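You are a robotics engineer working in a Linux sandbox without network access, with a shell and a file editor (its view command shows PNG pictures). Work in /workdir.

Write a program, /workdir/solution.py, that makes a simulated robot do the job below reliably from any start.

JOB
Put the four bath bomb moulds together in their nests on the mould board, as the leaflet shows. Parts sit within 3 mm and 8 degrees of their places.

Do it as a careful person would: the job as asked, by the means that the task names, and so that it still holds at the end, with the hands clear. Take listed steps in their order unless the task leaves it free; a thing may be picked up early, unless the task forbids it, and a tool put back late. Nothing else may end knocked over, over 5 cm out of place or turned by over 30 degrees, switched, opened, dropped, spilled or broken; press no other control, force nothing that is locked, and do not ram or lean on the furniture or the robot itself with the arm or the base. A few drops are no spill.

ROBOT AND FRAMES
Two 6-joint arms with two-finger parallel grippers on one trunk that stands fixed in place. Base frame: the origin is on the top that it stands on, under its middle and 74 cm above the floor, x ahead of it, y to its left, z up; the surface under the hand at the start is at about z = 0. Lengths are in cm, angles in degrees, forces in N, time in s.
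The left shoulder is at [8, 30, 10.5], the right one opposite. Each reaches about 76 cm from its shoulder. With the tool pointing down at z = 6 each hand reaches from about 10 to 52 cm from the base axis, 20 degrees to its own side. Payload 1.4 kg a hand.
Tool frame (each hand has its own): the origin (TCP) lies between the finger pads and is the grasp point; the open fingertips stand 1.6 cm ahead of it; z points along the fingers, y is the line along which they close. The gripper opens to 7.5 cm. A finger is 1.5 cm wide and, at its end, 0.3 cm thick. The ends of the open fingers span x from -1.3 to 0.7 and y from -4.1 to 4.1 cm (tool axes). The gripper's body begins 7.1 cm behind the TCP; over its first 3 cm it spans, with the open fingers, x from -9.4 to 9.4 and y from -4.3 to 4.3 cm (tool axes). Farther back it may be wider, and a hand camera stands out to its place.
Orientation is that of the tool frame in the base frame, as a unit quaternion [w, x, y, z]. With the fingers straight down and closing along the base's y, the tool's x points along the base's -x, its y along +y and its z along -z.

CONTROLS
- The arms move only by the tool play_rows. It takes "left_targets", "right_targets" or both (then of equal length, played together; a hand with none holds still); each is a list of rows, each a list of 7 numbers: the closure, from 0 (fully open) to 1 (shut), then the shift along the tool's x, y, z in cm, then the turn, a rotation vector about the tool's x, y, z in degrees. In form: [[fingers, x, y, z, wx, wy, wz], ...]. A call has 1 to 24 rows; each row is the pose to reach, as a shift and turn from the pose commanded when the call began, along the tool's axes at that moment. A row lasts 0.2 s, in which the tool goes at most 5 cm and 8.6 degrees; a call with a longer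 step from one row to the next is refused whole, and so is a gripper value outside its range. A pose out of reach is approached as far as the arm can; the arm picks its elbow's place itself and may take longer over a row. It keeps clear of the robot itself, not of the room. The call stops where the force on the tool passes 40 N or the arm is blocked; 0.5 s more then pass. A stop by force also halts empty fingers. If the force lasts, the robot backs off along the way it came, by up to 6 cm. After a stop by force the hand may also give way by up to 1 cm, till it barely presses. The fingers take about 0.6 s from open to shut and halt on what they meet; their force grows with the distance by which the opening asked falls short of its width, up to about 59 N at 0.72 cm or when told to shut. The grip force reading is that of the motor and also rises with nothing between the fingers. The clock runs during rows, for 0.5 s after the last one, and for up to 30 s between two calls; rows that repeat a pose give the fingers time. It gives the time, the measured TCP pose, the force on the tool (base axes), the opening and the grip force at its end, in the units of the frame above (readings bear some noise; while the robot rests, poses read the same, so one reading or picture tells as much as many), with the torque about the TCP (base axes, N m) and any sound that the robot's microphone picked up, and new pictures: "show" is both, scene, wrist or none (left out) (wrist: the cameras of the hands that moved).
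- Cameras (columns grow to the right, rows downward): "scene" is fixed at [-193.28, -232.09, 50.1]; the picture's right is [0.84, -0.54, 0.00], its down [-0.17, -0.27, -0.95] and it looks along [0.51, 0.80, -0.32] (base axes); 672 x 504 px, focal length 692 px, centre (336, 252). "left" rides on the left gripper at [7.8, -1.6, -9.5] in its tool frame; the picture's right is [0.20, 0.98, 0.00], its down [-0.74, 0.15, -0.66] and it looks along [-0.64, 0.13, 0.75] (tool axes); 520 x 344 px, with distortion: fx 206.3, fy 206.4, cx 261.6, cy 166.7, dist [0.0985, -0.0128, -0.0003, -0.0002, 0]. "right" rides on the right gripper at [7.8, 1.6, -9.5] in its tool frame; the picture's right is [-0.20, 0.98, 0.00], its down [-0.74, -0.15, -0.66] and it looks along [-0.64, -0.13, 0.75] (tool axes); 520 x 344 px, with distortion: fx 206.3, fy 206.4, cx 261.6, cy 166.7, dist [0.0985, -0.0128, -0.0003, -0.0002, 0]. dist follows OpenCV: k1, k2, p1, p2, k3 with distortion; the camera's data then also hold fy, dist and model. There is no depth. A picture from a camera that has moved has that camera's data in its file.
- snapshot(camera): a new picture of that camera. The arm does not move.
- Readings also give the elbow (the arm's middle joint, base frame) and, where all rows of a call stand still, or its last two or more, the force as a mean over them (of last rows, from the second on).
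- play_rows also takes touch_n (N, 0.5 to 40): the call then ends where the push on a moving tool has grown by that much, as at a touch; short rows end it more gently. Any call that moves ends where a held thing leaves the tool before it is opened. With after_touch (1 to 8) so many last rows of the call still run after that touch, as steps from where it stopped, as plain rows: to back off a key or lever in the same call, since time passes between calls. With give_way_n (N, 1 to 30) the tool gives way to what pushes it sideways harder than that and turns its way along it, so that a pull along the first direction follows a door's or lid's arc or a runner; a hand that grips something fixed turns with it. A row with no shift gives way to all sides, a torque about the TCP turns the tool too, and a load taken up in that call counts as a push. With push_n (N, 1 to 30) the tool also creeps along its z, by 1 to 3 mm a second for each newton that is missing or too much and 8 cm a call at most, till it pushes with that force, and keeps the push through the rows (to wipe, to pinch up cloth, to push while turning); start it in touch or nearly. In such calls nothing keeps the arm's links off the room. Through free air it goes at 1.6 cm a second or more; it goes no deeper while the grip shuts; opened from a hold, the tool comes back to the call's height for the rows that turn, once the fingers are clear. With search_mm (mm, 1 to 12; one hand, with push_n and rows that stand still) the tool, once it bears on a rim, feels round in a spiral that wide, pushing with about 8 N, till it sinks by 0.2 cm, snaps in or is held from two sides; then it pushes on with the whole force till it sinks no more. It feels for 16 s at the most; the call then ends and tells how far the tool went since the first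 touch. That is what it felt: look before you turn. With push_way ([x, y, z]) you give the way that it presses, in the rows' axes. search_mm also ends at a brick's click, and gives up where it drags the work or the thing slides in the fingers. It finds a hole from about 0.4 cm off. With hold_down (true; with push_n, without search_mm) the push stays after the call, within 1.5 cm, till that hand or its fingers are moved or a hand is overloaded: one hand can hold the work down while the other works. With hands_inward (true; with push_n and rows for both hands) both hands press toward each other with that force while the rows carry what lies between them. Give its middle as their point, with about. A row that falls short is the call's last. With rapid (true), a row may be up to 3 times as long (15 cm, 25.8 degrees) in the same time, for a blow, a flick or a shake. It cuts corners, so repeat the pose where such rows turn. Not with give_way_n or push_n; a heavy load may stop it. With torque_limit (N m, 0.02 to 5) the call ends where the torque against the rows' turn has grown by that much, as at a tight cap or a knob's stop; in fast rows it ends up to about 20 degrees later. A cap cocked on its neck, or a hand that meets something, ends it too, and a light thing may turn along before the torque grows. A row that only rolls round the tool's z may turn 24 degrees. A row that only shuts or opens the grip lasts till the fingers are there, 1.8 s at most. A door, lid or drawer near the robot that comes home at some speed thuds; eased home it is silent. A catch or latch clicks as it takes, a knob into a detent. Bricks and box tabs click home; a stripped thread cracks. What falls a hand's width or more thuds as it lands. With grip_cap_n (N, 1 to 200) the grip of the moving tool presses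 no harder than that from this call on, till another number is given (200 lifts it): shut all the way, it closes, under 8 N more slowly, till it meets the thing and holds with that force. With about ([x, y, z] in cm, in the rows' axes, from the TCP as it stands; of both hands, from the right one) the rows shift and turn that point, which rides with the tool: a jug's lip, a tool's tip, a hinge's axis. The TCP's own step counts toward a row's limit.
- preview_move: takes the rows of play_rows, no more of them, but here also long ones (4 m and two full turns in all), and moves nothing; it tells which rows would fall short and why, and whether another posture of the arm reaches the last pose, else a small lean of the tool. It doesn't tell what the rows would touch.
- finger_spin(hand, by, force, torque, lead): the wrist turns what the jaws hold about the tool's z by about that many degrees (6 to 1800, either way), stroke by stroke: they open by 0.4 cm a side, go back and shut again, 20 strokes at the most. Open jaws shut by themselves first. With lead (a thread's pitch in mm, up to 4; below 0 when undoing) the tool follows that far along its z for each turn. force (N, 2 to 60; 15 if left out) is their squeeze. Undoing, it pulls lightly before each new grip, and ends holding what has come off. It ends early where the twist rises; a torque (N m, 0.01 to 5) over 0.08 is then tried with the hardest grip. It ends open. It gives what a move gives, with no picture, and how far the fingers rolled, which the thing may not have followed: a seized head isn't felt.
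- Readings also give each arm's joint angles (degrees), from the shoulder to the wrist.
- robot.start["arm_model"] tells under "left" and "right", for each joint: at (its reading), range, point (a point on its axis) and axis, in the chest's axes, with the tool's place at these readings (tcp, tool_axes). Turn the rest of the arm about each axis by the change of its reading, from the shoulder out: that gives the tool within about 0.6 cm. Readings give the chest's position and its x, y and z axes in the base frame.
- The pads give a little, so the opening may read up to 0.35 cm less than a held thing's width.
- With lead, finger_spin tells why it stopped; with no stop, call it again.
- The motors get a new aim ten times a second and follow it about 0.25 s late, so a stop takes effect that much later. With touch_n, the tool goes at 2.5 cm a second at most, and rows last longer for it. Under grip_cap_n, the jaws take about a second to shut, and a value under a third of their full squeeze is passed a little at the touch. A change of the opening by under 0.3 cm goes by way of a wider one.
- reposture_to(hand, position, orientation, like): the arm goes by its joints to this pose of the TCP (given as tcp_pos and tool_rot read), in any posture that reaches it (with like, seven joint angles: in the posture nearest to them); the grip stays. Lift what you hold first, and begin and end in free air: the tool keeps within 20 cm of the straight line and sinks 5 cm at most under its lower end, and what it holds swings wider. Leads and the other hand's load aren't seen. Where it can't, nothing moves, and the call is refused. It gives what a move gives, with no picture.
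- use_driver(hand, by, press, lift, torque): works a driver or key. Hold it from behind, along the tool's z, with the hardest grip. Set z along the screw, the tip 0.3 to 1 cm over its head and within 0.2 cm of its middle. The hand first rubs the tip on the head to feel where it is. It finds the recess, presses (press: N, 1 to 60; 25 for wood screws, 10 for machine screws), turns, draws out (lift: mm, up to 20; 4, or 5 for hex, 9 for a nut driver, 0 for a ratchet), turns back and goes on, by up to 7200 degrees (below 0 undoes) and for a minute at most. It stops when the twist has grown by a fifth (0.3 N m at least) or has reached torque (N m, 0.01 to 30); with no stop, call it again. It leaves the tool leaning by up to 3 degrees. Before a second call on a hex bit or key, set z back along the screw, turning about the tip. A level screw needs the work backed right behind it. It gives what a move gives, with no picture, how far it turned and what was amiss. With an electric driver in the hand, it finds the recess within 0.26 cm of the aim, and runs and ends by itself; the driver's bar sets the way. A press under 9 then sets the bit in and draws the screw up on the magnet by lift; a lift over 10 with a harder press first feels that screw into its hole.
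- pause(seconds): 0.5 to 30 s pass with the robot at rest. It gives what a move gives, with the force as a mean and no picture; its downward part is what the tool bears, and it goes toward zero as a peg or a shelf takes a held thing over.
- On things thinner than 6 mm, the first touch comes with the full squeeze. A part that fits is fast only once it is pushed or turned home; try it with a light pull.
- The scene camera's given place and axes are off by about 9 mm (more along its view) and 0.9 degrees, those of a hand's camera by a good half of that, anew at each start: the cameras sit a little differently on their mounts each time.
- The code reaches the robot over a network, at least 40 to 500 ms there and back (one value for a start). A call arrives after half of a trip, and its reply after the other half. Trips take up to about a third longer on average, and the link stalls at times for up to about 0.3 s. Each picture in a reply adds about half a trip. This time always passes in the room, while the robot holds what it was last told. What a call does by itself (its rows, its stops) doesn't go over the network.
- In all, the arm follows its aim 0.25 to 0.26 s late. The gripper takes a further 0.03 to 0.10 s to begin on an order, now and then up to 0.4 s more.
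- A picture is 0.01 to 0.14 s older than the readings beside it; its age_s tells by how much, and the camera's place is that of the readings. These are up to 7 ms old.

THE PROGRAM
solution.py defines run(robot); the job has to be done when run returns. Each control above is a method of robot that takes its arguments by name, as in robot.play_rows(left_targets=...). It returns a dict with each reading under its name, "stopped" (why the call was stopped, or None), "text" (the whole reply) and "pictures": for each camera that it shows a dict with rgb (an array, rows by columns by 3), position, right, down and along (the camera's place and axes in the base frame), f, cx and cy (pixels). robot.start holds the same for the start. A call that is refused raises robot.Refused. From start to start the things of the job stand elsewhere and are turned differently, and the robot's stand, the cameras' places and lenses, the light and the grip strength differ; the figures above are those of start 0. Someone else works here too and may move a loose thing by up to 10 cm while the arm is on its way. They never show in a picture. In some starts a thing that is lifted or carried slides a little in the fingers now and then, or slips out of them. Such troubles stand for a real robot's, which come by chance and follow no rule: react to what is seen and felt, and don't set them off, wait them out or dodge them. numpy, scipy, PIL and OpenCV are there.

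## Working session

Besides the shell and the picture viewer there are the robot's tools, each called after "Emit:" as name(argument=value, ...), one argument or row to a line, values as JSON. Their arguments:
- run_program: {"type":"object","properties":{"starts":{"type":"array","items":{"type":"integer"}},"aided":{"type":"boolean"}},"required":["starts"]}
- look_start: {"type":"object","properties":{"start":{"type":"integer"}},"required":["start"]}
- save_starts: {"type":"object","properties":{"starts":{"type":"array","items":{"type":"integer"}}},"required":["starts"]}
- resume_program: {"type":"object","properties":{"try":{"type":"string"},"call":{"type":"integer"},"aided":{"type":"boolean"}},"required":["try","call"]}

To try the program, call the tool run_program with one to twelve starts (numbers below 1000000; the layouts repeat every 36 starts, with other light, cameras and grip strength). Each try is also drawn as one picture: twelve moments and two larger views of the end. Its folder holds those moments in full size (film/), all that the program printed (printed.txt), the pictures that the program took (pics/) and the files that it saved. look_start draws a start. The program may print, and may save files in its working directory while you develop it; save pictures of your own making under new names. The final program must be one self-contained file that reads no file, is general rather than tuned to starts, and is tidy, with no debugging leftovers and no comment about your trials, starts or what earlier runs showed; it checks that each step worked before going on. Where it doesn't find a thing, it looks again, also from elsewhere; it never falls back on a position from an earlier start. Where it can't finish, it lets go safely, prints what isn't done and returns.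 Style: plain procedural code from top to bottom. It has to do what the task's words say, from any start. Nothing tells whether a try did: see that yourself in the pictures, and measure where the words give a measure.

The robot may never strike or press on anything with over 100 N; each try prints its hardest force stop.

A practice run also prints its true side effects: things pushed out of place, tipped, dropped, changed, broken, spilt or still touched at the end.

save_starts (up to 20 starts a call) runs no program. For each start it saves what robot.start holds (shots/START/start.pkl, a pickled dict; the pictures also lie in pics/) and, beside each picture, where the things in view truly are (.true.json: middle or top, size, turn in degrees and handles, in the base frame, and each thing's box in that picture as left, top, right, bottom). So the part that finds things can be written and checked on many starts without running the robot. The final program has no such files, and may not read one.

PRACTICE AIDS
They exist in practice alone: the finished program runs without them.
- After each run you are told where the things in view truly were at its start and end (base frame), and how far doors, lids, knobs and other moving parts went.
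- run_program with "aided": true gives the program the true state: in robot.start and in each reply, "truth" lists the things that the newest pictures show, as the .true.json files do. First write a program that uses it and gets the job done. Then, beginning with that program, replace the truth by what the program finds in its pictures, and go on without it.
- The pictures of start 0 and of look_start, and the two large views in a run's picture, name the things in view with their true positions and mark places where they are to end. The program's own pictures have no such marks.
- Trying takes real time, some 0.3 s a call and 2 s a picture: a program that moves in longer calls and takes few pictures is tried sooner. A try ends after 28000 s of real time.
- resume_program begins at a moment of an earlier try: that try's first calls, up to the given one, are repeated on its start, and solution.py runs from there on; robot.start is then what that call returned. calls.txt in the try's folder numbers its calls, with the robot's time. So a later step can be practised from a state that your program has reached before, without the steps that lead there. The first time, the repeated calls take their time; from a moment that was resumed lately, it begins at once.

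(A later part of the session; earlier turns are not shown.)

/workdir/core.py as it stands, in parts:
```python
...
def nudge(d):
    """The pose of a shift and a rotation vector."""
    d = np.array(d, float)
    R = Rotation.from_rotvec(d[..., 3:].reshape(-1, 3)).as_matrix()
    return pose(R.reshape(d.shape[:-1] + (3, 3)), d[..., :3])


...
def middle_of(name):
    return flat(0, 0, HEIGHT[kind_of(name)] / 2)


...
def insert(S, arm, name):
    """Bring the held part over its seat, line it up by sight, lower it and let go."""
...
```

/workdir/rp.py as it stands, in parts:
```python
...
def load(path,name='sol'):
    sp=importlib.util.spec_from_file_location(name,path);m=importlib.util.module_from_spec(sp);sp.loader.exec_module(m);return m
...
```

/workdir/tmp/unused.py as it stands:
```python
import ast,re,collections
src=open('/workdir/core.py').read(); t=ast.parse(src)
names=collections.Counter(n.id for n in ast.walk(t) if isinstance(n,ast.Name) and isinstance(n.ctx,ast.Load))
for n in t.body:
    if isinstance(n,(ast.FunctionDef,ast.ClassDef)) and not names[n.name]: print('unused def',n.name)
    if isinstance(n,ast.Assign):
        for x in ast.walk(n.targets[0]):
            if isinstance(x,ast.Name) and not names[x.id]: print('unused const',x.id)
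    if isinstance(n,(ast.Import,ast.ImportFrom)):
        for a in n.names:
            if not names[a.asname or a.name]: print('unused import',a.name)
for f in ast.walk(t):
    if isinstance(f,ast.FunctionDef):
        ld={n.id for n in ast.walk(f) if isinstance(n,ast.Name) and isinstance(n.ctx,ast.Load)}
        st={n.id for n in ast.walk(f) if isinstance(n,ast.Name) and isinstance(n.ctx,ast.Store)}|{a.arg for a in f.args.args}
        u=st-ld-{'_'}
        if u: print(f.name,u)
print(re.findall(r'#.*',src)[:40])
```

```bash
cd /workdir; cp tmp/core_v30.py solution.py; for r in runs/040_*; do echo $r; grep -E "RAKED|TROUBLE|RAKES" $r/log.txt | sed -E 's/np.float64|array//g; s/\), \(\([0-9.]+\), .(left|right).*//' | cut -c1-170; done
```

```text
runs/040_start3
[54] RAKES star base 120 [((0.3), 'right', ([0., 6.]), ([ 73.45,  20.95,   3.32, -31.49,  -0.01,  -0.  ])
[64] RAKED star base [12.1, -10.4, 0.7] [-0.4  3.6  0. ] 3.0 0 F [[0.0, -3.4, 7.0]]
[64] RAKES heart base 60 [((0.6), 'left', ([-6.01,  6.01]), ([67.59, 19.77,  3.28, 11.69, -0.01, -0.  ])
[73] RAKED heart base [12.3, 47.2, 0.7] [-4.5  3.7  0. ] 0.0 0 F [[3.4, -3.0, 9.2]]
[73] RAKES star sleeve 116 [((0.2), 'left', ([6.01, 6.01]), ([-18.56,  21.45,   6.13, -42.41,   0.03,  -0.12])
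[81] RAKED star sleeve [25.3, 23.9, 2.6] [5.5 4.3 0. ] -1.0 0 F [[-2.4, -0.9, 0.0]]
[81] RAKES heart sleeve 116 [((2.8), 'right', ([0. , 8.5]), ([ 38.78,   9.81,   5.55, -31.55,   0.02, -19.96])
[91] RAKED heart sleeve [14.0, -23.8, 2.2] [1.  7.2 0. ] 4.0 0 F [[0.4, -0.4, 0.0]]
[91] RAKES hexagon cup 74 [((0.2), 'right', ([ 6.01, -6.01]), ([-31.24,  12.95,   5.94, -50.03,  -0.1 ,   0.  ])
[99] RAKED hexagon cup [18.3, -35.6, 2.2] [ 5.7 -6.   0. ] 4.0 0 F [[-0.9, 0.4, 0.7]]
[99] RAKES round cup 60 [((3.3), 'left', ([0., 6.]), ([ 7.25, 41.61,  5.72, -7.25, 13.89, -0.01])
[106] RAKED round cup [45.4, 36.1, 2.2] [1.  3.7 0. ] 16.0 0 F [[-1.0, -0.8, 0.0]]
[106] RAKES hexagon plunger 120 [((0.1), 'left', ([0., 6.]), ([-72.02,  26.8 ,   7.19,  11.13,   0.03,  -0.08])
[112] RAKED hexagon plunger [14.0, 5.1, 2.7] [0.  4.3 0. ] 0.0 0 F [[0.8, -1.9, 6.9]]
[112] RAKES round plunger 118 [((0.1), 'right', ([6., 0.]), ([43.15, 22.83,  7.55,  1.85, -0.11,  0.06])
[120] RAKED round plunger [22.8, -14.5, 3.1] [4.4 0.  0. ] -1.0 0 F [[-3.7, -1.4, 6.4]]
[120] RAKES star plunger 115 [((0.5), 'left', ([-6.01, -6.01]), ([-50.58,  13.16,   7.28,  45.89,  -0.02,   0.  ])
[131] RAKED star plunger [13.4, 20.1, 2.7] [-5.9 -5.6  0. ] 0.0 0 F [[3.3, 3.2, 12.6]]
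[131] RAKES heart plunger 115 [((0.2), 'right', ([0., 6.]), ([19.94, 28.41,  7.49, 54.96,  0.08, -0.14])
[139] RAKED heart plunger [33.3, -20.2, 3.1] [-0.2  4.5  0. ] 0.0 0 F [[0.5, -2.2, 5.6]]
runs/040_start32
[46] RAKES star base 120 [((0.8), 'right', ([4.24, 4.24]), ([68.09, 19.54,  3.13, -4.41,  0.01,  0.01])
[53] RAKED star base [13.3, -12.5, 0.7] [2.4 2.  0. ] 0.0 0 F [[-3.7, -4.2, 7.9]]
[53] RAKES heart base 120 [((1.3), 'left', ([0. , 8.5]), ([ -5.3 ,  29.3 ,   3.45, -67.69,  -0.  ,  -0.04])
[63] RAKED heart base [35.7, 27.2, 1.1] [1.  7.3 0. ] -2.0 0 F [[0.8, -1.5, 5.3]]
[63] RAKES star sleeve 120 [((0.3), 'left', ([6.01, 6.01]), ([10.61, 22.1 ,  6.25, 10.38, -0.05,  0.1 ])
[69] RAKED star sleeve [28.1, 33.3, 2.6] [6.1 5.4 0. ] 21.0 0 F [[-1.6, -0.6, -0.2]]
[69] RAKES heart sleeve 113 [((1.0), 'right', ([-0. , -8.5]), ([ 17.78,  43.96,   5.93, -48.74,  -0.01,  19.98])
[72] RAKED heart sleeve [48.7, -16.8, 2.2] [0. 0. 0.] 0.0 0 F []
[72] RAKES hexagon cup 118 [((0.5), 'right', ([6.01, 6.01]), ([32.62, 24.84,  6.07, 62.79,  0.18,  0.18])
[79] RAKED hexagon cup [27.0, -17.6, 2.6] [4.9 5.9 0. ] -24.0 0 F [[-2.4, -2.1, -0.6]]
[79] RAKES round cup 118 [((1.5), 'left', ([ 3.25, -7.85]), ([-0.95,  9.42,  5.67, 30.95, -0.06, 19.92])
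[89] RAKED round cup [15.6, 29.2, 2.2] [ 3.6 -5.9  0. ] -17.0 0 F [[-1.5, 0.9, -0.5]]
[89] RAKES hexagon plunger 60 [((0.1), 'left', ([-6.,  0.]), ([52.43, 28.5 ,  7.27, 44.38,  0.03, -0.03])
[95] RAKED hexagon plunger [24.9, 51.4, 2.7] [-4.2  0.2  0. ] 0.0 0 F [[3.1, 0.7, 9.3]]
[95] RAKES round plunger 120 [((0.2), 'left', ([-6.01,  6.01]), ([-68.44,  28.6 ,   7.16,   8.44,   0.02,  -0.05])
[102] RAKED round plunger [16.8, 3.7, 2.7] [-5.   4.4  0. ] 0.0 0 F [[2.1, -1.9, 8.2]]
[102] RAKES star plunger 119 [((0.4), 'left', ([-6.,  0.]), ([-59.5 ,  19.77,   7.17,  29.14,  -0.05,  -0.08])
[108] RAKED star plunger [16.1, 13.1, 2.7] [-5.  -0.6  0. ] 0.0 0 F [[2.6, 1.2, 13.1]]
[108] RAKES heart plunger 100 [((0.7), 'right', ([-0. , -8.5]), ([33.91, 38.08,  7.55, 21.04, 14.05, -0.16])
[116] RAKED heart plunger [37.7, -9.5, 3.1] [ 0.8 -7.2  0. ] 0.0 0 F [[0.1, 1.8, 4.2]]
runs/040_start8
[46] RAKES star base 120 [((0.4), 'right', ([-6.,  0.]), ([  1.86,  31.08,   3.39, -14.27,   0.02,  -0.  ])
[53] RAKED star base [35.6, -29.2, 1.1] [-2.8  0.2  0. ] -3.0 0 F [[3.5, -0.2, 7.0]]
[53] RAKES heart base 119 [((0.4), 'left', ([-6.01, -6.01]), ([ -9.47,  30.13,   3.33, -54.  ,  -0.04,  -0.  ])
[62] RAKED heart base [36.4, 25.0, 1.1] [-4.1 -4.7  0. ] -7.0 0 F [[2.4, 0.9, 5.0]]
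[62] RAKES star sleeve 120 [((1.5), 'left', ([-0. , -8.5]), ([ -2.09,  10.46,   5.81,  56.54, -14.03,  -0.02])
[72] TROUBLE Lost('star sleeve') 3 ['assemble', 'rake', 'see_part']
[74] RAKED star sleeve [17.6, 29.5, 2.2] [-0.7 -7.   0. ] -15.0 0 F []
[74] RAKES heart sleeve 60 [((0.8), 'right', ([-3.25, -7.85]), ([ 2.36, 44.5 ,  5.43, -4.33, 13.93, -0.  ])
[81] RAKED heart sleeve [49.1, -28.7, 2.2] [-1.9 -5.9  0. ] -9.0 0 F [[1.1, 1.1, -0.3]]
[81] RAKES hexagon cup 60 [((0.1), 'right', ([-6.,  0.]), ([-24.07,  31.18,   5.8 ,  -0.58,  -0.18,  -0.01])
[87] RAKED hexagon cup [32.9, -42.6, 2.2] [-3.7 -0.2  0. ] 2.0 0 F [[1.0, -0.9, 0.3]]
[87] RAKES round cup 47 [((1.9), 'left', ([-0., -6.]), ([ 6.29, 43.6 ,  5.75, -6.29, 13.96, -0.01])
[94] RAKED round cup [50.3, 33.6, 2.2] [ 0.5 -4.   0. ] -10.0 0 F [[0.4, 0.2, 0.3]]
[94] RAKES hexagon plunger 114 [((0.1), 'left', ([-0., -6.]), ([-6.02, 19.69,  7.53, 12.41, -0.02,  0.02])
[100] RAKED hexagon plunger [26.1, 27.6, 3.1] [-0.5 -4.7  0. ] 0.0 0 F [[0.8, 2.5, 8.8]]
[100] RAKES round plunger 119 [((0.1), 'right', ([-6.01,  6.01]), ([51.43, 20.26,  7.18, -6.42, -0.02,  0.03])
[107] RAKED round plunger [18.1, -14.6, 2.7] [-5.3  5.   0. ] 0.0 0 F [[2.9, -1.5, 8.8]]
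[107] RAKES star plunger 60 [((0.6), 'left', ([-6.,  0.]), ([ 20.11,  28.29,   7.04, -44.32,   0.02,  19.99])
[114] RAKED star plunger [34.0, 39.9, 2.7] [-4.   0.9  0. ] -1.0 0 F [[1.7, -0.8, 4.7]]
[114] RAKES heart plunger 115 [((0.4), 'right', ([0., 6.]), ([ 21.26,  12.35,   7.19, -43.82,   0.02,   0.02])
[118] RAKED heart plunger [16.5, -25.4, 2.7] [0.7 8.2 0. ] -1.0 0 F []
```

```bash
cd /workdir; export OMP_NUM_THREADS=1 OPENBLAS_NUM_THREADS=1; grep -E "PLAN.*slack (0?\.[36])" runs/02[6-9]*/log.txt runs/03[0-3]*/log.txt | cut -c1-140; cat > tmp/st2.py <<'E'
import sys; sys.path.insert(0,'/workdir')
import glob,pickle,numpy as np, core as m
np.set_printoptions(precision=2,suppress=True,linewidth=200)
rows=[]
for f in sorted(glob.glob('/workdir/runs/0[23]*/calls.pkl')):
    if not 24<=int(f.split('/')[-2][:3])<=33: continue
    try: D=pickle.load(open(f,'rb'))
    except Exception: continue
    for k,sh in D.get('shots',{}).items():
        if sh['by']!='pick': continue
        h=sh['hand']; n=sh['before']['arms'][h]['held']
        if not n: continue
        slot=slice(42+6*list(m.SHAPES).index(n),48+6*list(m.SHAPES).index(n))
        a,b=[sh[w]['things'][n]['T']@m.nudge(sh[w]['state'][slot]) for w in ('before','after')]
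        th=np.degrees(np.arctan2(a[0,2],-a[2,2]))
        d=(b@m.middle_of(n)-a@m.middle_of(n))[:3,3]; fw=np.cross(a[:3,2],(0,1,0))
        rows.append((n,th,d@fw,d@a[:3,2],f.split('/')[-2],k))
pickle.dump(rows,open('/workdir/tmp/st2.pkl','wb'))
for kind in ('base','plunger','sleeve','cup'):
  for lo,hi in ((-50,-31),(-31,-24),(-24,-17),(-17,-10),(-10,10),(10,17),(17,24),(24,31),(31,50)):
    s=np.array([r[2:4] for r in rows if r[0].endswith(kind) and lo<=r[1]<hi])
    if len(s): print(kind,lo,hi,len(s),s.mean(0),s.std(0),abs(s).max(0))
E
python3 tmp/st2.py
```

```text
runs/026_start70/log.txt:[109] PLAN heart base right cost 10.78 slack 0.3 polar [-38.43   8.38   2.32  66.24 -27.7    9.05] theta 29 direct 
runs/026_start73/log.txt:[332] PLAN star base right cost 2.93 slack 0.3 polar [  8.43  12.07   3.55 -51.26   5.36   2.51] theta 7 direct Tru
runs/029_start123/log.txt:[341] PLAN heart plunger right cost 8.92 slack 0.6 polar [39.67 32.49  3.35 -0.55 20.29 -8.44] theta 77 direct Fal
base -50 -31 2 [0.08 0.07] [0.18 0.02] [0.26 0.09]
base -31 -24 4 [0.03 0.09] [0.04 0.07] [0.1  0.18]
base -24 -17 61 [0.04 0.06] [0.09 0.06] [0.45 0.3 ]
base -17 -10 37 [0.01 0.06] [0.07 0.06] [0.21 0.31]
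base -10 10 7 [-0.01  0.03] [0.05 0.05] [0.08 0.09]
base 10 17 6 [0.   0.07] [0.04 0.04] [0.06 0.14]
base 17 24 5 [0.   0.09] [0.02 0.05] [0.03 0.17]
base 24 31 2 [0.27 0.24] [0.31 0.06] [0.58 0.3 ]
base 31 50 1 [-0.05  0.14] [0. 0.] [0.05 0.14]
plunger -50 -31 16 [-0.13 -0.04] [0.11 0.04] [0.28 0.14]
plunger -31 -24 12 [-0.07 -0.01] [0.09 0.06] [0.19 0.12]
plunger -24 -17 49 [-0.08 -0.02] [0.05 0.06] [0.26 0.17]
plunger -17 -10 142 [-0.04  0.02] [0.11 0.07] [1.26 0.66]
plunger -10 10 15 [-0.03 -0.01] [0.03 0.04] [0.11 0.07]
plunger 10 17 2 [0.02 0.11] [0.02 0.05] [0.04 0.16]
plunger 17 24 1 [-0.04  0.06] [0. 0.] [0.04 0.06]
sleeve -50 -31 4 [-0.04 -0.  ] [0.05 0.02] [0.11 0.04]
sleeve -31 -24 10 [-0.04  0.04] [0.1  0.09] [0.16 0.23]
sleeve -24 -17 30 [0.02 0.02] [0.05 0.07] [0.14 0.23]
sleeve -17 -10 61 [0.04 0.06] [0.08 0.1 ] [0.4  0.46]
sleeve -10 10 17 [0.03 0.11] [0.04 0.12] [0.11 0.5 ]
sleeve 10 17 3 [0.12 0.04] [0.06 0.04] [0.19 0.08]
sleeve 17 24 1 [ 0.17 -0.07] [0. 0.] [0.17 0.07]
cup -50 -31 4 [-0.05  0.01] [0.19 0.07] [0.29 0.1 ]
cup -31 -24 1 [-0.14 -0.05] [0. 0.] [0.14 0.05]
cup -24 -17 10 [0.04 0.04] [0.05 0.03] [0.15 0.08]
cup -17 -10 85 [-0.    0.04] [0.05 0.04] [0.13 0.16]
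cup -10 10 17 [0.02 0.06] [0.06 0.12] [0.16 0.51]
```

```bash
cd /workdir; ls; ls src; wc -l src/*.py core.py solution.py; cat mk.sh; awk 'length>118 {print FILENAME": "FNR": "length}' core.py; python3 tmp/unused.py
```

```text
cal1.py
cal2.py
cal3.py
cal4.py
calf.py
cam.py
chk.py
core.py
dg.py
e1.py
e2.py
e3.py
e4.py
e5.py
err1.py
geo.py
hue.py
kin.py
lay.py
leaf.py
lg.sh
mk.sh
mont.py
ov.py
pics
rp.py
runs
shape.py
shots
solution.py
src
start0
t1.py
tab.py
tmp
v.py
a_base.py
b_see.py
c_move.py
d_job.py
z_dev.py
   399 src/a_base.py
   706 src/b_see.py
   515 src/c_move.py
   736 src/d_job.py
   221 src/z_dev.py
  2356 core.py
  2248 solution.py
  7181 total
#!/bin/bash
cd /workdir
cat src/a_base.py src/b_see.py src/c_move.py src/d_job.py > core.py
cat core.py src/z_dev.py > solution.py
python3 -c "import solution"
core.py: 1461: 131
core.py: 1887: 122
core.py: 1916: 119
core.py: 1950: 121
unused def run
['# The moulds, as seen from above with the board upright as in the leaflet.', '# The two pans, which lie on either side in front of the leaflet.', '# The coloured drawings on the leaflet: to the left of its middle, and up along its face.', "# The arm and the gripper. A finger's y is counted outward from its pad.", "# The robot's own guard keeps these wider balls about the hand off the mast, the arms' feet and the upper arm.", '# What the filter holds for an arm: joint offsets, sag, tool offset and a passing wobble.', '# How many pixels away edges are sought, round by round, for a thing whose pose is only roughly known.', '# ---------------------------------------------------------------- poses', '# ---------------------------------------------------------------- shapes', '# ---------------------------------------------------------------- the arms', '# ----------------------------------------------------------------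 what is known', '# ---------------------------------------------------------------- pictures', '# ---------------------------------------------------------------- fitting known shapes', '# ---------------------------------------------------------------- finding things', '# ---------------------------------------------------------------- keeping clear', '# ---------------------------------------------------------------- moving', '# ---------------------------------------------------------------- looking round', '# ---------------------------------------------------------------- planning grasps', '# ---------------------------------------------------------------- picking', '# ---------------------------------------------------------------- placing', '# ---------------------------------------------------------------- the job']
```

```bash
cd /workdir; cat src/d_job.py
```

```text
# ---------------------------------------------------------------- planning grasps

def grip_lines(name):
    """The lines along which a part can be gripped: angle, middle between the pads, width and cost."""
    family, kind = name.split()
    outline = SHAPES[name].prisms[2 if kind == "plunger" else 0][0]
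    if kind == "plunger" or family == "round":
        return [(rad(angle), outline.mean(0), np.ptp(outline[:, 0]), 0) for angle in range(0, 180, 15)]
    lines = []
    for angle, cost in {"heart": [(41, 0), (-41, 0), (0, 0.4), (90, 1), (17, 2.5), (-17, 2.5), (67, 3.5), (-67, 3.5)],
                        "hexagon": [(30 * k, 1.6 * (k % 2 == 0)) for k in range(6)],
                        "star": [(72 * k, 0) for k in range(5)]}[family]:
        axes = turn(2, rad(angle))[:2, :2]
        across, along = (outline @ axes).T
        ends = [along[across > across.max() - 0.04], along[across < across.min() + 0.04]]
        centre = axes @ [(across.max() + across.min()) / 2, (max(map(min, ends)) + min(map(max, ends))) / 2]
        lines.append((rad(angle), centre, np.ptp(across), cost))
    return lines


def grasp_table(rows, depth):
    """Tool poses in a part's frame, each with the part's width there, an opening and a cost."""
    poses, widths, spares, costs = map(np.array, zip(*rows))
    return Record(poses=poses, widths=widths, openings=np.minimum(widths + spares, FULL_OPENING), costs=costs,
                  depth=depth)


def top_grasps(name):
    """Grasps from above. For tight places some have a narrow opening, or the hand banked to one side."""
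    kind, rows = kind_of(name), []
    depth, spare, bank = {"base": (0.8, 2.2, 8), "plunger": (1.15, 3.6, 12)}.get(kind, (2.2, 2.2, 12))
    styles = [(spare, 0, 0), (1.1, 0, 0.7), (1.5, rad(bank), 2), (1.5, -rad(bank), 2)]
    for (angle, centre, width, cost), side, lean, (spare, bank, extra) in product(
            grip_lines(name), rad([90, -90]), rad(LEANS), styles):
        G = flat(0, 0, 0, angle + side) @ pose(turn(0, bank)) @ hand_pose((0, 0, 0), 0, lean)
        pad, tips = apply(G, [(-0.15, 0, 1.6 - depth / 2)])[0], apply(G, FINGER_POINTS[:2] * (1, 0, 1))
        G[:3, 3] = (*(centre - pad[:2]), HEIGHT[kind] - depth - tips[:, 2].min())
        rows.append((G, width, spare, cost + extra + ((lean - rad(14)) / rad(28)) ** 2))
    return grasp_table(rows, depth)


def end_grasps(name):
    """Grasps by its two ends, or by the faces of a plunger's head, for a part that lies in a tight place."""
    outline, rows = outline_of(family_of(name)), []
    width = SHAPES[name].prisms[0][3] if kind_of(name) == "plunger" else HEIGHT[kind_of(name)]
    for angle, side, (tips, extra) in product(rad(np.arange(0, 360, 15)), rad([90, -90]), ((1.1, 0), (1.5, 1))):
        G = flat(0, 0, width / 2, angle) @ pose(turn(1, -np.pi / 2) @ turn(2, side), (tips + 1.6, 0, 0))
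        beneath = (outline @ turn(2, angle)[:2, :2])[:, 0].max()
        rows.append((G, width, 1.4, 3 + extra + 3 * max(2.3 - beneath, 0)))
    return rows


def side_grasps(name):
    """Grasps at the waist, or at a plunger's knob, for a part that has fallen over."""
    plunger, rows = kind_of(name) == "plunger", []
    height = 4.6 if plunger else HEIGHT[kind_of(name)] / 2
    for (angle, centre, width, cost), side, lean, (spare, extra) in product(
            grip_lines(name), rad([90, -90]), rad(SIDE_LEANS), ((2.2, 0), (1.2, 0.7))):
        if lean > rad(-80) or not plunger:
            G = hand_pose((*centre, height), angle + side, lean) @ pose(t=(0.1, 0, -0.5 - 0.2 * plunger))
            rows.append((G, width, spare, cost / 2 + extra))
    return grasp_table(rows + end_grasps(name), 3.7)


GRASPS = {name: top_grasps(name) for name in ORDER}
SIDE_GRASPS = {name: side_grasps(name) for name in ORDER}


def backed_off(T, rise):
    """Tool poses drawn back, between straight up and along the fingers, until they are higher by rise."""
    way = np.array([0, 0, 0.6]) - T[..., :3, 2]
    return pose(t=way * rise / way[..., 2:]) @ T


def beside(S, name):
    """The things that the fingers come close to when they grip a part."""
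    return ["board"] + kin_of(name) if S.things[name].on == "board" else [name]


def rim_costs(S, name, T, opening):
    """How far fingertips that open at these tool poses would catch the rim of a pan and drag it to the part."""
    tips = apply(T, on_fingers(FINGER_POINTS[:2], opening))
    beyond = np.max([-np.sign(off_rim(pan, [centre_of(S, name)])) * off_rim(pan, tips) for pan in S.pans], 0)
    return 4 * (np.clip(beyond + 0.65, 0, 1.5) * np.clip((PAN_RIM + 0.3 - tips[..., 2]) / 0.3, 0, 1)).max(-1)


def screened(S, arm, name, T):
    """At which of these tool poses other parts stand between the camera and a part."""
    middle = centre_of(S, name)
    sight = middle + np.linspace(0.15, 0.9, 12)[:, None] * ((T @ arm.mount)[:, None, :3, 3] - middle)
    return post_gaps(sight, posts_but(S, beside(S, name))).min(1) < 0


def failure_costs(S, arm, name, poses):
    """Tool poses in a part's frame count as worse each time that one like them has failed."""
    return sum(2 * (abs(poses - G).max((1, 2)) < 0.2) for *tried, G in S.failed if tried == [name, arm.hand])


def pick_costs(S, arm, name, grasps):
    """For each grasp: how awkward it is to get there with open fingers."""
    T, skip = where(S, name) @ grasps.poses, beside(S, name)
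    over = backed_off(T, grasps.depth + 2.5)
    costs = (grasps.costs + rim_costs(S, name, T, grasps.openings) + pose_costs(S, arm, T, grasps.openings, skip)
             + 0.5 * pose_costs(S, arm, over, grasps.openings, skip))
    if name in S.astray:
        costs += (T[:, 2, 1] / 0.25) ** 2 + 5 * screened(S, arm, name, over)
    return np.where(T[:, 2, 2] < -0.55, costs + failure_costs(S, arm, name, grasps.poses), np.inf)


def turns_of(name):
    return flat(0, 0, 0, np.arange(SYMMETRY[family_of(name)]) * period_of(name))


def seat_costs(S, arm, name, grasps):
    """For each grasp and each of the part's like turns: how awkward it is to seat it."""
    seat, entry = seat_of(name)
    T = where(S, "board") @ seat @ turns_of(name) @ grasps[:, None]
    opening = GRASPS[name].widths.max() + 1.2
    skip = ["board"] + kin_of(name)
    over = raised(T, max(entry + 1.5, GRASPS[name].depth + 0.8))
    return (pose_costs(S, arm, T, opening, skip) + pose_costs(S, arm, over, opening, skip)) * 0.7


def plain_cells(S, view, xs, ys):
    """Which cells of the table a picture shows to be bare, and which it shows at all."""
    grey = cv2.GaussianBlur(view.image.mean(2), (0, 0), 1.0)
    slope = np.hypot(*np.gradient(np.log(grey + 20)))
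    busy = ((slope > 0.022) | (length(view.chroma) > 0.05)).astype(np.uint8)
    busy, shown = from_above(S, view, cv2.dilate(busy, np.ones((5, 5))), xs, ys, 0.0)
    return shown & (busy == 0), shown


def bare_spots(S, xs, ys, radius):
    """On a grid with cells of 0.5 cm, the places that some picture shows to be bare all round."""
    disc = cv2.getStructuringElement(cv2.MORPH_ELLIPSE, (int(4 * radius) + 1,) * 2)
    bare = np.any([cv2.erode(plain_cells(S, view, xs, ys)[0].astype(np.uint8), disc, borderValue=0)
                   for view in S.views], 0)
    return vector(*np.meshgrid(xs, ys), 0.0)[::3, ::3][bare[::3, ::3]]


def free_spots(S, name):
    """Bare places on the table, well away from everything else, to set a part down."""
    spots = bare_spots(S, np.arange(10, 46, 0.5), np.arange(-40, 40, 0.5) + S.leaflet[1, 3], 3.5)
    posts = posts_but(S, [name]) + [(0, 0, 8, 9)] + [(*arm.base[:2], 10, 9) for arm in S.arms.values()]
    gaps = [post_gaps(spots, posts + S.shunned),
            hull_gaps(spots, apply(S.leaflet, box_corners((0, -21, -9), (20, 21, 9)))),
            hull_gaps(spots, apply(where(S, "board"), box_corners((-9, -9, -9), (9, 9, 9)))) + 1]
    chosen = []
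    for spot in spots[np.argsort(-np.min(gaps, 0))][:np.sum(np.min(gaps, 0) > 5)]:
        if all(length(spot - other) > 4 for other in chosen):
            chosen.append(spot)
    return np.reshape(chosen, (-1, 3))


def rest_costs(S, name, rests):
    """For poses of a part on the table: how awkward it is to bring it from there to its seat."""
    grasps, best = GRASPS[name], np.full(rests.shape[:-2], np.inf)
    for arm in S.arms.values():
        costs = grasps.costs + seat_costs(S, arm, name, grasps.poses).min(1)
        for k in np.argsort(costs)[:24]:
            if costs[k] < np.inf:
                T = rests @ grasps.poses[k]
                best = np.minimum(best, costs[k] + 1.5 * pose_costs(S, arm, T, grasps.openings[k], [name]))
    return best


def rests_for(S, name):
    """Upright poses on bare places, and how awkward it is to go on from each."""
    spots = free_spots(S, name)
    rests = flat(spots[:, :1], spots[:, 1:2], 0, rad(np.arange(0, 360, 30))).reshape(-1, 4, 4)
    return rests, np.minimum(rest_costs(S, name, rests), 20)


def by_ends(G):
    return abs(G[2, 1]) > 0.7


def tipped(name, G, tilt):
    """The pose of a part that is held at G, tipped about a line across the fingers, just above the table."""
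    line = np.arctan2(*G[1::-1, int(not by_ends(G))])
    T = pose(turn(2, line) @ turn(0, tilt) @ turn(2, -line)) @ inv(middle_of(name))
    return raised(T, 0.1 - apply(T, SHAPES[name].points)[:, 2].min())


def righting_costs(S, name, rests):
    """For poses of a part that lies alike in all of them: how awkward it is to grip it so as to stand it up."""
    grasps, best = SIDE_GRASPS[name], np.full(len(rests), 20.0)
    T = rests[0] @ grasps.poses
    fitting = (abs(T[:, 2, 1]) < 0.1) & (T[:, 2, 2] < -0.7) & (grasps.poses[:, 2, 2] < -0.3)
    for arm, k in product(S.arms.values(), np.flatnonzero(fitting)[::2]):
        best = np.minimum(best, pose_costs(S, arm, rests @ grasps.poses[k], grasps.openings[k], [name]))
    return best


def plan_release(S, arm, name, G, width, rests, onward, thorough):
    """The best way to set down a part held at G: upright, tipped so little that it rights itself, or lying."""
    best = Record(cost=np.inf)
    tilts = [(tilt, cost) for tilt, cost in RELEASE_TILTS if tilt > 45 or not by_ends(G)]
    for (tilt, cost), sign, flip in product(tilts, (1, -1), flips_of(name)):
        T = rests @ tipped(name, inv(flip) @ G, sign * rad(tilt)) @ inv(flip)
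        if len(T) and cost + onward.min() < best.cost and (T[0] @ G)[2, 2] < -0.5 and (tilt or sign > 0):
            costs = cost + 1.5 * pose_costs(S, arm, T @ G, min(width + 2.2, FULL_OPENING), [name])
            costs += onward if tilt < 45 else righting_costs(S, name, T) if thorough else onward.min()
            k = costs.argmin()
            if costs[k] < best.cost:
                best = Record(cost=costs[k], T=T[k], upright=tilt < 45, rest=rests[k] if tilt < 45 else T[k])
    return best


def plan_moves(S, name):
    """Arms and grasps that bring a part to its seat or else to a better place, the best first."""
    fallen = tilt_of(where(S, name)) > rad(40)
    grasps, plans = (SIDE_GRASPS if fallen else GRASPS)[name], []
    picks = {hand: pick_costs(S, arm, name, grasps) for hand, arm in S.arms.items()}

    def plan(cost, hand, k, direct):
        return Record(cost=cost, arm=S.arms[hand], G=grasps.poses[k], width=grasps.widths[k],
                      opening=grasps.openings[k], depth=grasps.depth, direct=direct)

    for hand in () if fallen else HANDS:
        costs = picks[hand] + seat_costs(S, S.arms[hand], name, grasps.poses).min(1)
        plans += [plan(costs[k], hand, k, True) for k in np.argsort(costs)[:20]]
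    plans.sort(key=lambda plan: plan.cost)
    while plans and plans[0].cost <= 3:
        yield plans.pop(0)
    rests, onward = rests_for(S, name)
    for hand, arm in S.arms.items():
        for k in np.argsort(picks[hand])[:30 if fallen else 20]:
            if picks[hand][k] < np.inf:
                release = plan_release(S, arm, name, grasps.poses[k], grasps.widths[k], rests, onward, False)
                plans.append(plan(picks[hand][k] + release.cost + 2, hand, k, False))
    yield from sorted((plan for plan in plans if plan.cost < np.inf), key=lambda plan: plan.cost)


def rake_touches(name):
    """Tool poses in a part's frame at which shut fingertips touch its top or reach into its mouth, with costs."""
    kind, outline = kind_of(name), outline_of(family_of(name))
    share, depth = {"base": (0.6, 0), "plunger": (0.25, 0)}.get(kind, (0.3, 0.3))
    spots = share * np.vstack([(0, 0), outline[::1 + len(outline) // 10]])
    grid = np.meshgrid(rad(np.arange(0, 360, 15)), rad([-42, -28, -14, 0, 14, 28, 42]), rad([-40, -20, 0, 20, 40]))
    yaw, lean, bank = np.reshape(grid, (3, -1))
    G = hand_pose((0, 0, 0), yaw, lean) @ pose(turn(0, bank))
    tips = apply(G, FINGER_POINTS[:2] * (1, 0, 1))
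    lowest = tips[np.arange(len(G)), tips[..., 2].argmin(1)]
    G = pose(t=vector(spots[:, :1], spots[:, 1:], HEIGHT[kind] - depth) - lowest) @ G
    costs = 0.5 * length(spots)[:, None] + (lean / rad(40)) ** 2 + (bank / rad(35)) ** 2
    return G.reshape(-1, 4, 4), costs.ravel()


def rake_shifts(S, name):
    """Short slides over the table that keep clear, and how awkward it is to grip the part after each."""
    T, grasps, steps = where(S, name), GRASPS[name], np.arange(-12, 12.1, 0.5)
    start = T[:3, 3] * (1, 1, 0)
    shifts = np.vstack([np.c_[polygon(far, 16), np.zeros(16)] for far in (3.5, 6, 8.5)])
    ways = start + np.linspace(0, 1, 9)[:, None] * shifts[:, None]
    gaps = [post_gaps(ways, posts_but(S, [name])), *(abs(off_rim(pan, ways)) for pan in S.pans),
            post_gaps(ways, GUARD_MAST + [(*arm.base[:2], 4, 9) for arm in S.arms.values()]),
            hull_gaps(ways, apply(where(S, "board"), box_corners((-9, -9, -9), (9, 9, 9)))),
            *(hull_gaps(ways + (0, 0, 2), apply(S.leaflet, corners)) for corners in leaflet_boxes())]
    shifts = shifts[np.all([gap > np.minimum(gap[:, :1], 2.7) - 0.2 for gap in gaps], (0, 2))]
    ends = pose(t=shifts)[:, None] @ T @ grasps.poses[::5]
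    costs = np.min([grasps.costs[::5] + pose_costs(S, arm, ends, grasps.openings[::5], [name])
                    for arm in S.arms.values()], (0, 2))
    bare = bare_spots(S, start[0] + steps, start[1] + steps, 2.5)
    return shifts, np.minimum(costs, 12 - 0.2 * length(shifts)) + length(start + shifts[:, None] - bare).min(1, initial=3)


def plan_rakes(S, name):
    """Arms, touches and shifts that slide an upright part out of a tight place, the best first."""
    (touches, awkward), (shifts, onward), plans = rake_touches(name), rake_shifts(S, name), []
    for arm in S.arms.values() if len(shifts) else ():
        T = where(S, name) @ touches
        costs = awkward + failure_costs(S, arm, name, touches) + pose_costs(S, arm, T, 0, [name])
        for k in np.argsort(costs)[:min(60, np.isfinite(costs).sum())]:
            after = onward + 0.5 * pose_costs(S, arm, pose(t=shifts) @ T[k], 0, [name])
            cost = costs[k] + 0.5 * pose_costs(S, arm, backed_off(T[k:k + 1], 3), 0, [name])[0] + after.min()
            plans.append(Record(cost=cost, arm=arm, G=touches[k], shift=shifts[after.argmin()]))
< truncated lines 280-372 >
...("the %s does not keep its place" % name)
    creep(S, arm, backed_off(where(S, name) @ plan.G, plan.depth + 0.6), 0.2, 2)
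    if name not in observe(S, look(S, arm), [name]):
        raise Lost(name)
    for tolerance in (0.1, 0.1, 0.12, 0.15, 0.18):
        creep(S, arm, where(S, name) @ plan.G, tolerance, 1)
    set_opening(S, arm, 0)
    stand(S, arm)
    if not -0.7 - 0.3 * (name in S.astray) < arm.opening - plan.width < 0.4:
        set_opening(S, arm, plan.opening)
        raise Lost(name)
    move_thing(S, name, arm.hand, (0.25, 0.15, 2, 5 + 7 * (name in S.astray)))
    arm.held, arm.droop, arm.attempts, arm.taken_from = name, 0, 0 if plan.direct else 3, tool_now(S, arm)
    lift_clear(S, arm)
    see_load(S, arm, look(S, arm))
    S.failed.pop()
    return arm


def lift_clear(S, arm):
    """Raise the held part straight up until it is clear of all around it, as far as the joints allow."""
    ends = raised(tool_now(S, arm), np.arange(0, 9, 0.5))
    points = apply(ends, load_points(S, arm))
    gaps = np.minimum(post_gaps(points, posts_but(S, ())), points[..., 2] - RIM_TOP).min(1)
    beyond = joint_room(joints_for(S, arm, ends)) < -rad(1)
    creep(S, arm, ends[np.argmax(np.minimum(gaps, 0.9) - 9 * beyond)], 0.3, 1)


def check_grip(arm):
    if arm.opening < EMPTY:
        raise Trouble("the %s has left the fingers" % arm.held)


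def see_load(S, arm, view):
    """Measure how the part sits in the fingers. If it does not show, it may hang lower and has to be put down."""
    name = arm.held
    check_grip(arm)
    T, count = own_pose(S, name), max(0.65 * len(visible_edges(S, view, name, S.state).points), 25)
    guesses = [(arm.hand, T, (0.3, 0.3, 4, 6))]
    guesses += [(arm.hand, pose(turn(1, rad(swing)), (0, 0, slide + 1)) @ raised(T, -1), (0.4, 0.4, 6, 6))
                for slide, swing in product((0, 0.7, 1.5, 2.3), (0, 14, -14, 28, -28, 42, -42))]
    if not (locate(S, view, name, guesses[:1], (12, 8, 5, 3, 3, 2, 2), 0.7, count)
            or locate(S, view, name, guesses, WIDE_REACHES, 0.55, count)):
        arm.droop, arm.attempts = 3.5, max(arm.attempts, 3)
        raise Trouble("the %s does not show in the fingers" % name)
    arm.droop = 0


# ---------------------------------------------------------------- placing

def carry(S, arm, T, tolerance, tries, free=True):
    """Creep until the held part is at T."""
    creep(S, arm, T, tolerance, tries, own_pose(S, arm.held), free)
    check_grip(arm)


def see_work(S, arm):
    """One picture of the held part and the board, which shows how they stand to each other."""
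    view, name = look(S, arm), arm.held
    check_grip(arm)
    loosen(S, name, (0.015, 0.015, 0.15, 0.15))
    loosen(S, "board", (0.01, 0, 0, 0.03))
    seen = observe(S, view, on_board(S) + [name])
    if name not in seen:
        see_load(S, arm, view)
    if not set(seen) - {name}:
        if not (find_board(S, view) and observe(S, view, on_board(S) + [name])):
            raise Lost("board")
    return view


def check_holder(S, view, name):
    """Make sure that what a part goes over or into still stands in its seat."""
    holder = holder_of(name)
    if holder:
        count, share = fit_edges(S, view, [holder], (5, 3, 3, 2, 2)).fits[holder]
        if count >= 30 and share < 0.4:
            raise Lost(holder)


def off_seat(S, name):
    """A part's pose as seen from its seat."""
    return inv(where(S, "board") @ seat_of(name)[0]) @ where(S, name)


def turned_by(name, T):
    """How far a part at T is turned from the nearest of the turns in which it looks alike."""
    return wrap(yaw_of(T), period_of(name)) * (family_of(name) != "round")


def goal_of(S, name, height, toward_holder=1.0):
    """A part's pose at a height over its seat, drawn a share of the way to where its holder stands."""
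    now, holder = off_seat(S, name), holder_of(name)
    T = off_seat(S, holder) if holder else np.eye(4)
    yaw = yaw_of(now) - turned_by(name, now) + toward_holder * turned_by(name, T)
    return where(S, "board") @ seat_of(name)[0] @ flat(*(toward_holder * T[:2, 3]), height, yaw)


def miss_of(S, name, goal):
    """How far a part's bottom outline is off to the side of a goal."""
    T = inv(goal) @ where(S, name)
    return length(T[:2, 3]) + 2 * abs(turned_by(name, T))


def hover(S, arm, name):
    """Bring the held part over its seat, wherever the board turns out to be."""
    seat, entry = seat_of(name)
    for _ in range(4):
        costs = seat_costs(S, arm, name, inv(own_pose(S, name))[None])[0]
        if costs.min() == np.inf:
            arm.attempts += 2
            raise Trouble("this grasp does not reach the nest of the %s" % name)
        T = where(S, "board") @ seat @ turns_of(name)[costs.argmin()] @ inv(own_pose(S, name))
        over, board = raised(T, entry + np.arange(4, 1, -0.5)), where(S, "board")
        travel(S, arm, over[np.argmax(pose_costs(S, arm, over, arm.opening, kin_of(name)) < np.inf)], None, [T])
        view = see_work(S, arm)
        change = twist(inv(board) @ where(S, "board"))
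        if length(change[:3]) < 1.5 and length(change[3:]) < rad(8):
            return check_holder(S, view, name)
    raise Trouble("the board does not keep its place")


def lower_past(S, arm, name, edge, toward_holder):
    """Line the held part up just over an edge and lower it past. Where it catches, try a little to one side."""
    for shift in ((0, 0), (0, 0), (0.14, 0), (-0.14, 0), (0, 0.14), (0, -0.14)):
        aside = pose(t=tool_now(S, arm)[:3, :2] @ shift * (1, 1, 0))
        for _ in range(3):
            carry(S, arm, aside @ goal_of(S, name, edge + 0.3, toward_holder), 0.07, 3)
            see_work(S, arm)
            if miss_of(S, name, aside @ goal_of(S, name, edge, toward_holder)) < 0.11:
                break
        carry(S, arm, aside @ goal_of(S, name, edge - 0.55, toward_holder), 0, 1, False)
        if off_seat(S, name)[2, 3] > edge - 0.25:
            carry(S, arm, aside @ goal_of(S, name, max(edge - 0.9, -0.3), toward_holder), 0, 1, False)
        if off_seat(S, name)[2, 3] < edge - 0.25:
            return
    arm.attempts += 1
    raise Trouble("the %s does not go in" % name)


def draw_back(S, arm, rise):
    """Draw the empty fingers up and back, less far if the joints don't allow it."""
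    ends = np.array([backed_off(tool_now(S, arm), share * rise) for share in (1, 0.8, 0.6, 0.3)])
    creep(S, arm, ends[np.argmax(joint_room(joints_for(S, arm, ends)) > -rad(1))], 0.5, 1)


def let_go(S, arm, spare, rise):
    """Open the fingers and draw back. Where they jam in something as they open, grip again and try higher up."""
    wide = min(arm.opening + spare, FULL_OPENING)
    for attempt in range(4):
        if attempt:
            set_opening(S, arm, 0)
            creep(S, arm, raised(tool_now(S, arm), 0.4), 0.1, 2)
        set_opening(S, arm, wide)
        stand(S, arm)
        if arm.opening > wide - 0.35:
            break
    arm.held = None
    draw_back(S, arm, rise)


def insert(S, arm, name):
    """Bring the held part over its seat, line it up by sight, lower it and let go."""
    entry, holder = seat_of(name)[1], holder_of(name)
    hover(S, arm, name)
    carry(S, arm, goal_of(S, name, entry + 1.2), 0.2, 1)
    see_work(S, arm)
    lower_past(S, arm, name, entry, 1)
    if holder:
        loosen(S, holder, (0.06, 0, 0, 1))
    if kind_of(name) == "sleeve":
        lower_past(S, arm, name, RIM_TOP - BOARD_TOP, 0.2)
    if kind_of(name) == "plunger":
        for height in np.linspace(entry - 0.5, 0.05, 4)[1:]:
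            carry(S, arm, goal_of(S, name, height), 0, 1, False)
            if off_seat(S, name)[2, 3] > height + 0.6:
                break
    see_work(S, arm)
    if off_seat(S, name)[2, 3] > 0.45 or tilt_of(off_seat(S, name)) > rad(5):
        raise Trouble("the %s does not go down" % name)
    move_thing(S, name, "board", (0.12, 0.15, 1.5, 3))
    below_rim = RIM_TOP - apply(tool_now(S, arm), on_fingers(FINGER_POINTS[:2], arm.opening))[:, 2].min()
    if below_rim > 0.15:
        creep(S, arm, raised(tool_now(S, arm), below_rim - 0.05), 0.06, 2)
    let_go(S, arm, 1.3, GRASPS[name].depth + 2.5)


def is_seated(S, name):
    """A part that is level and all the way down is held in its place by the nest or the part around it."""
    T = off_seat(S, name)
    return (length(T[:2, 3]) < 0.55 and abs(T[2, 3]) < (0.36 if kind_of(name) == "plunger" else 0.27)
            and abs(turned_by(name, T)) < rad(14 if kind_of(name) == "base" else 7) and tilt_of(T) < rad(4))


def note_seated(S, name):
    """A seated part stands level at the height of its seat."""
    T = off_seat(S, name)
    set_thing(S, name, "board", seat_of(name)[0] @ flat(*T[:2, 3], 0, yaw_of(T)), (0.08, 0.01, 0.1, 1.5))
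    S.done.append(name)
    S.astray.discard(name)


def put_away(S, arm):
    """Set the held part down on a place that is seen to be bare, from which it can be picked afresh."""
    name = arm.held
    plan = plan_release(S, arm, name, inv(own_pose(S, name)), arm.opening, *rests_for(S, name), True)
    if plan.cost == np.inf:
        S.slack = min(S.slack + 0.3, 0.6)
        raise Trouble("there is no place to put the %s down" % name)
    T, spot = plan.T @ inv(own_pose(S, name)), (plan.rest @ middle_of(name))[:2, 3]
    S.shunned.append((*spot, 0, 9))
    over = raised(T, np.arange(7, 2, -1.0))
    travel(S, arm, over[np.argmax(pose_costs(S, arm, over, arm.opening) < np.inf)], None, [T])
    view = look(S, arm)
    check_grip(arm)
    with suppress(Trouble):
        see_load(S, arm, view)
    view.free &= cv2.dilate(silhouette(arm.lens, name, in_camera(S, view, name)).astype(np.uint8),
                            np.ones((17, 17))) == 0
    bare, shown = plain_cells(S, view, *(spot[:, None] + np.arange(-2.5, 2.6, 0.5)))
    if (shown & ~bare).sum() > 25 and arm.attempts < 7:
        raise Trouble("the place for the %s is taken" % name)
    carry(S, arm, raised(plan.T, 1.2), 0.2, 2)
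    carry(S, arm, plan.T, 0.1, 2, False)
    S.shunned.pop()
    set_thing(S, name, "table", plan.rest, (1, 0.1, 0.1 if plan.upright else 5, 8))
    (S.astray.discard if plan.upright else S.astray.add)(name)
    let_go(S, arm, 2.2, 5)


def put_back(S, arm):
    """Set the held part down where it was picked up."""
    travel(S, arm, raised(arm.taken_from, 4), None, [arm.taken_from])
    creep(S, arm, arm.taken_from, 0.2, 2)
    move_thing(S, arm.held, "table", (1, 0.1, 5, 8))
    let_go(S, arm, 1.3, 5)


# ---------------------------------------------------------------- the job

def advance(S, name):
    """Bring a part from wherever it is to its seat or to a better place, or first put away what is held."""
    if "board" in S.lost:
        search_board(S)
    arm = next((arm for arm in S.arms.values() if arm.held), None)
    if arm is None:
        S.slack = 0
        if name in S.lost or name not in S.things:
            search_part(S, name)
        if S.things[name].on == "board" and is_seated(S, name):
            return note_seated(S, name)
        arm = pick(S, name)
    arm.attempts += 1
    if arm.attempts > 3 or arm.held != name:
        return put_away(S, arm)
    insert(S, arm, name)
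    see_part(S, arm, name)
    if is_seated(S, name):
        note_seated(S, name)


def note_lost(S, names):
    S.lost.update(names)
    S.done = [name for name in S.done if name not in names]


def note_dropped(S, arm):
    """Until it is found, a dropped part counts as standing on the highest thing under it."""
    name, arm.held = arm.held, None
    x, y, _ = centre_of(S, name)
    tops = [top for *at, radius, top in posts_but(S, [name]) if length(np.subtract(at, (x, y))) < radius + 1]
    set_thing(S, name, "table", flat(x, y, max(tops, default=0)), (5, 5, 0, 0))
    note_lost(S, [name])
    S.astray.add(name)


def recover(S, trouble):
    """Note what has got lost, and draw a hand that is among the things up into the open."""
    if isinstance(trouble, Lost):
        note_lost(S, trouble.args)
    for arm in S.arms.values():
        if arm.held:
            stand(S, arm)
        if arm.held and arm.opening < EMPTY:
            note_dropped(S, arm)
        if arm.held:
            lift_clear(S, arm)
        elif tool_now(S, arm)[2, 3] < 13:
            draw_back(S, arm, min(15 - tool_now(S, arm)[2, 3], 5))
    if isinstance(trouble, Impasse) and S.done and "board" not in S.lost:
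        check_board(S)


def find_all(S):
    """Look round for the board, the leaflet and the parts."""
    survey(S)
    study_board(S)
    for view in S.views:
        find_parts(S, view, ORDER, 0.85)
    if not all(name in S.things for name in ORDER):
        search_parts(S)
    find_leaflet(S)
    S.pans = [find_pan(S, S.views, S.leaflet @ flat(*at, 0)) for at in PAN_PLACES]


def check_board(S):
    """Look over the board again, and strike off the parts that do not show in their seats."""
    unseen = set(S.done) - {holder_of(name) for name in S.done if kind_of(name) == "sleeve"}

    def found(view):
        for name in unseen:
            loosen(S, name, (0.05, 0.15, 1, 1))
        seen = observe(S, view, on_board(S)) or find_board(S, view) and observe(S, view, on_board(S))
        unseen.difference_update(name for name in seen or () if name in unseen and is_seated(S, name))
        return not unseen

    spots = apply(where(S, "board"), [(*at, 4) for at in NEST.values()])
    search(S, spots, np.ones(len(spots)), found, 6)
    note_lost(S, unseen)


def wind_up(S):
    """Set down what is still held and take the hands well away."""
    ways = ((0, put_away), (0.3, put_away), (0.3, put_back), (0.6, put_back))
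    for arm, (S.slack, set_down) in product(S.arms.values(), ways):
        with suppress(Trouble):
            if arm.held:
                arm.attempts += 3
                set_down(S, arm)
            park(S, arm)


def left_to_do(S):
    return [name for name in ORDER if name not in S.done]


def assemble(S):
    """Put the parts in place in the leaflet's order, going back to any that is found to have left its place."""
    patience = dict.fromkeys(ORDER, 28)
    while left_to_do(S) and patience[left_to_do(S)[0]] > 0:
        name = left_to_do(S)[0]
        patience[name] -= 1
        try:
            advance(S, name)
            if not left_to_do(S):
                check_board(S)
        except Trouble as trouble:
            print("%s: %s" % (name, "lost sight of the %s" % trouble if isinstance(trouble, Lost) else trouble))
            patience[name] -= 6 * isinstance(trouble, Impasse)
            with suppress(Trouble):
                recover(S, trouble)


def run(robot):
    S = new_world(robot)
    try:
        find_all(S)
        try:
            assemble(S)
        finally:
            wind_up(S)
    except Trouble as trouble:
        print(trouble)
    left = left_to_do(S)
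    print("Not in place: %s." % ", ".join(left) if left else "All four moulds are put together.")
```

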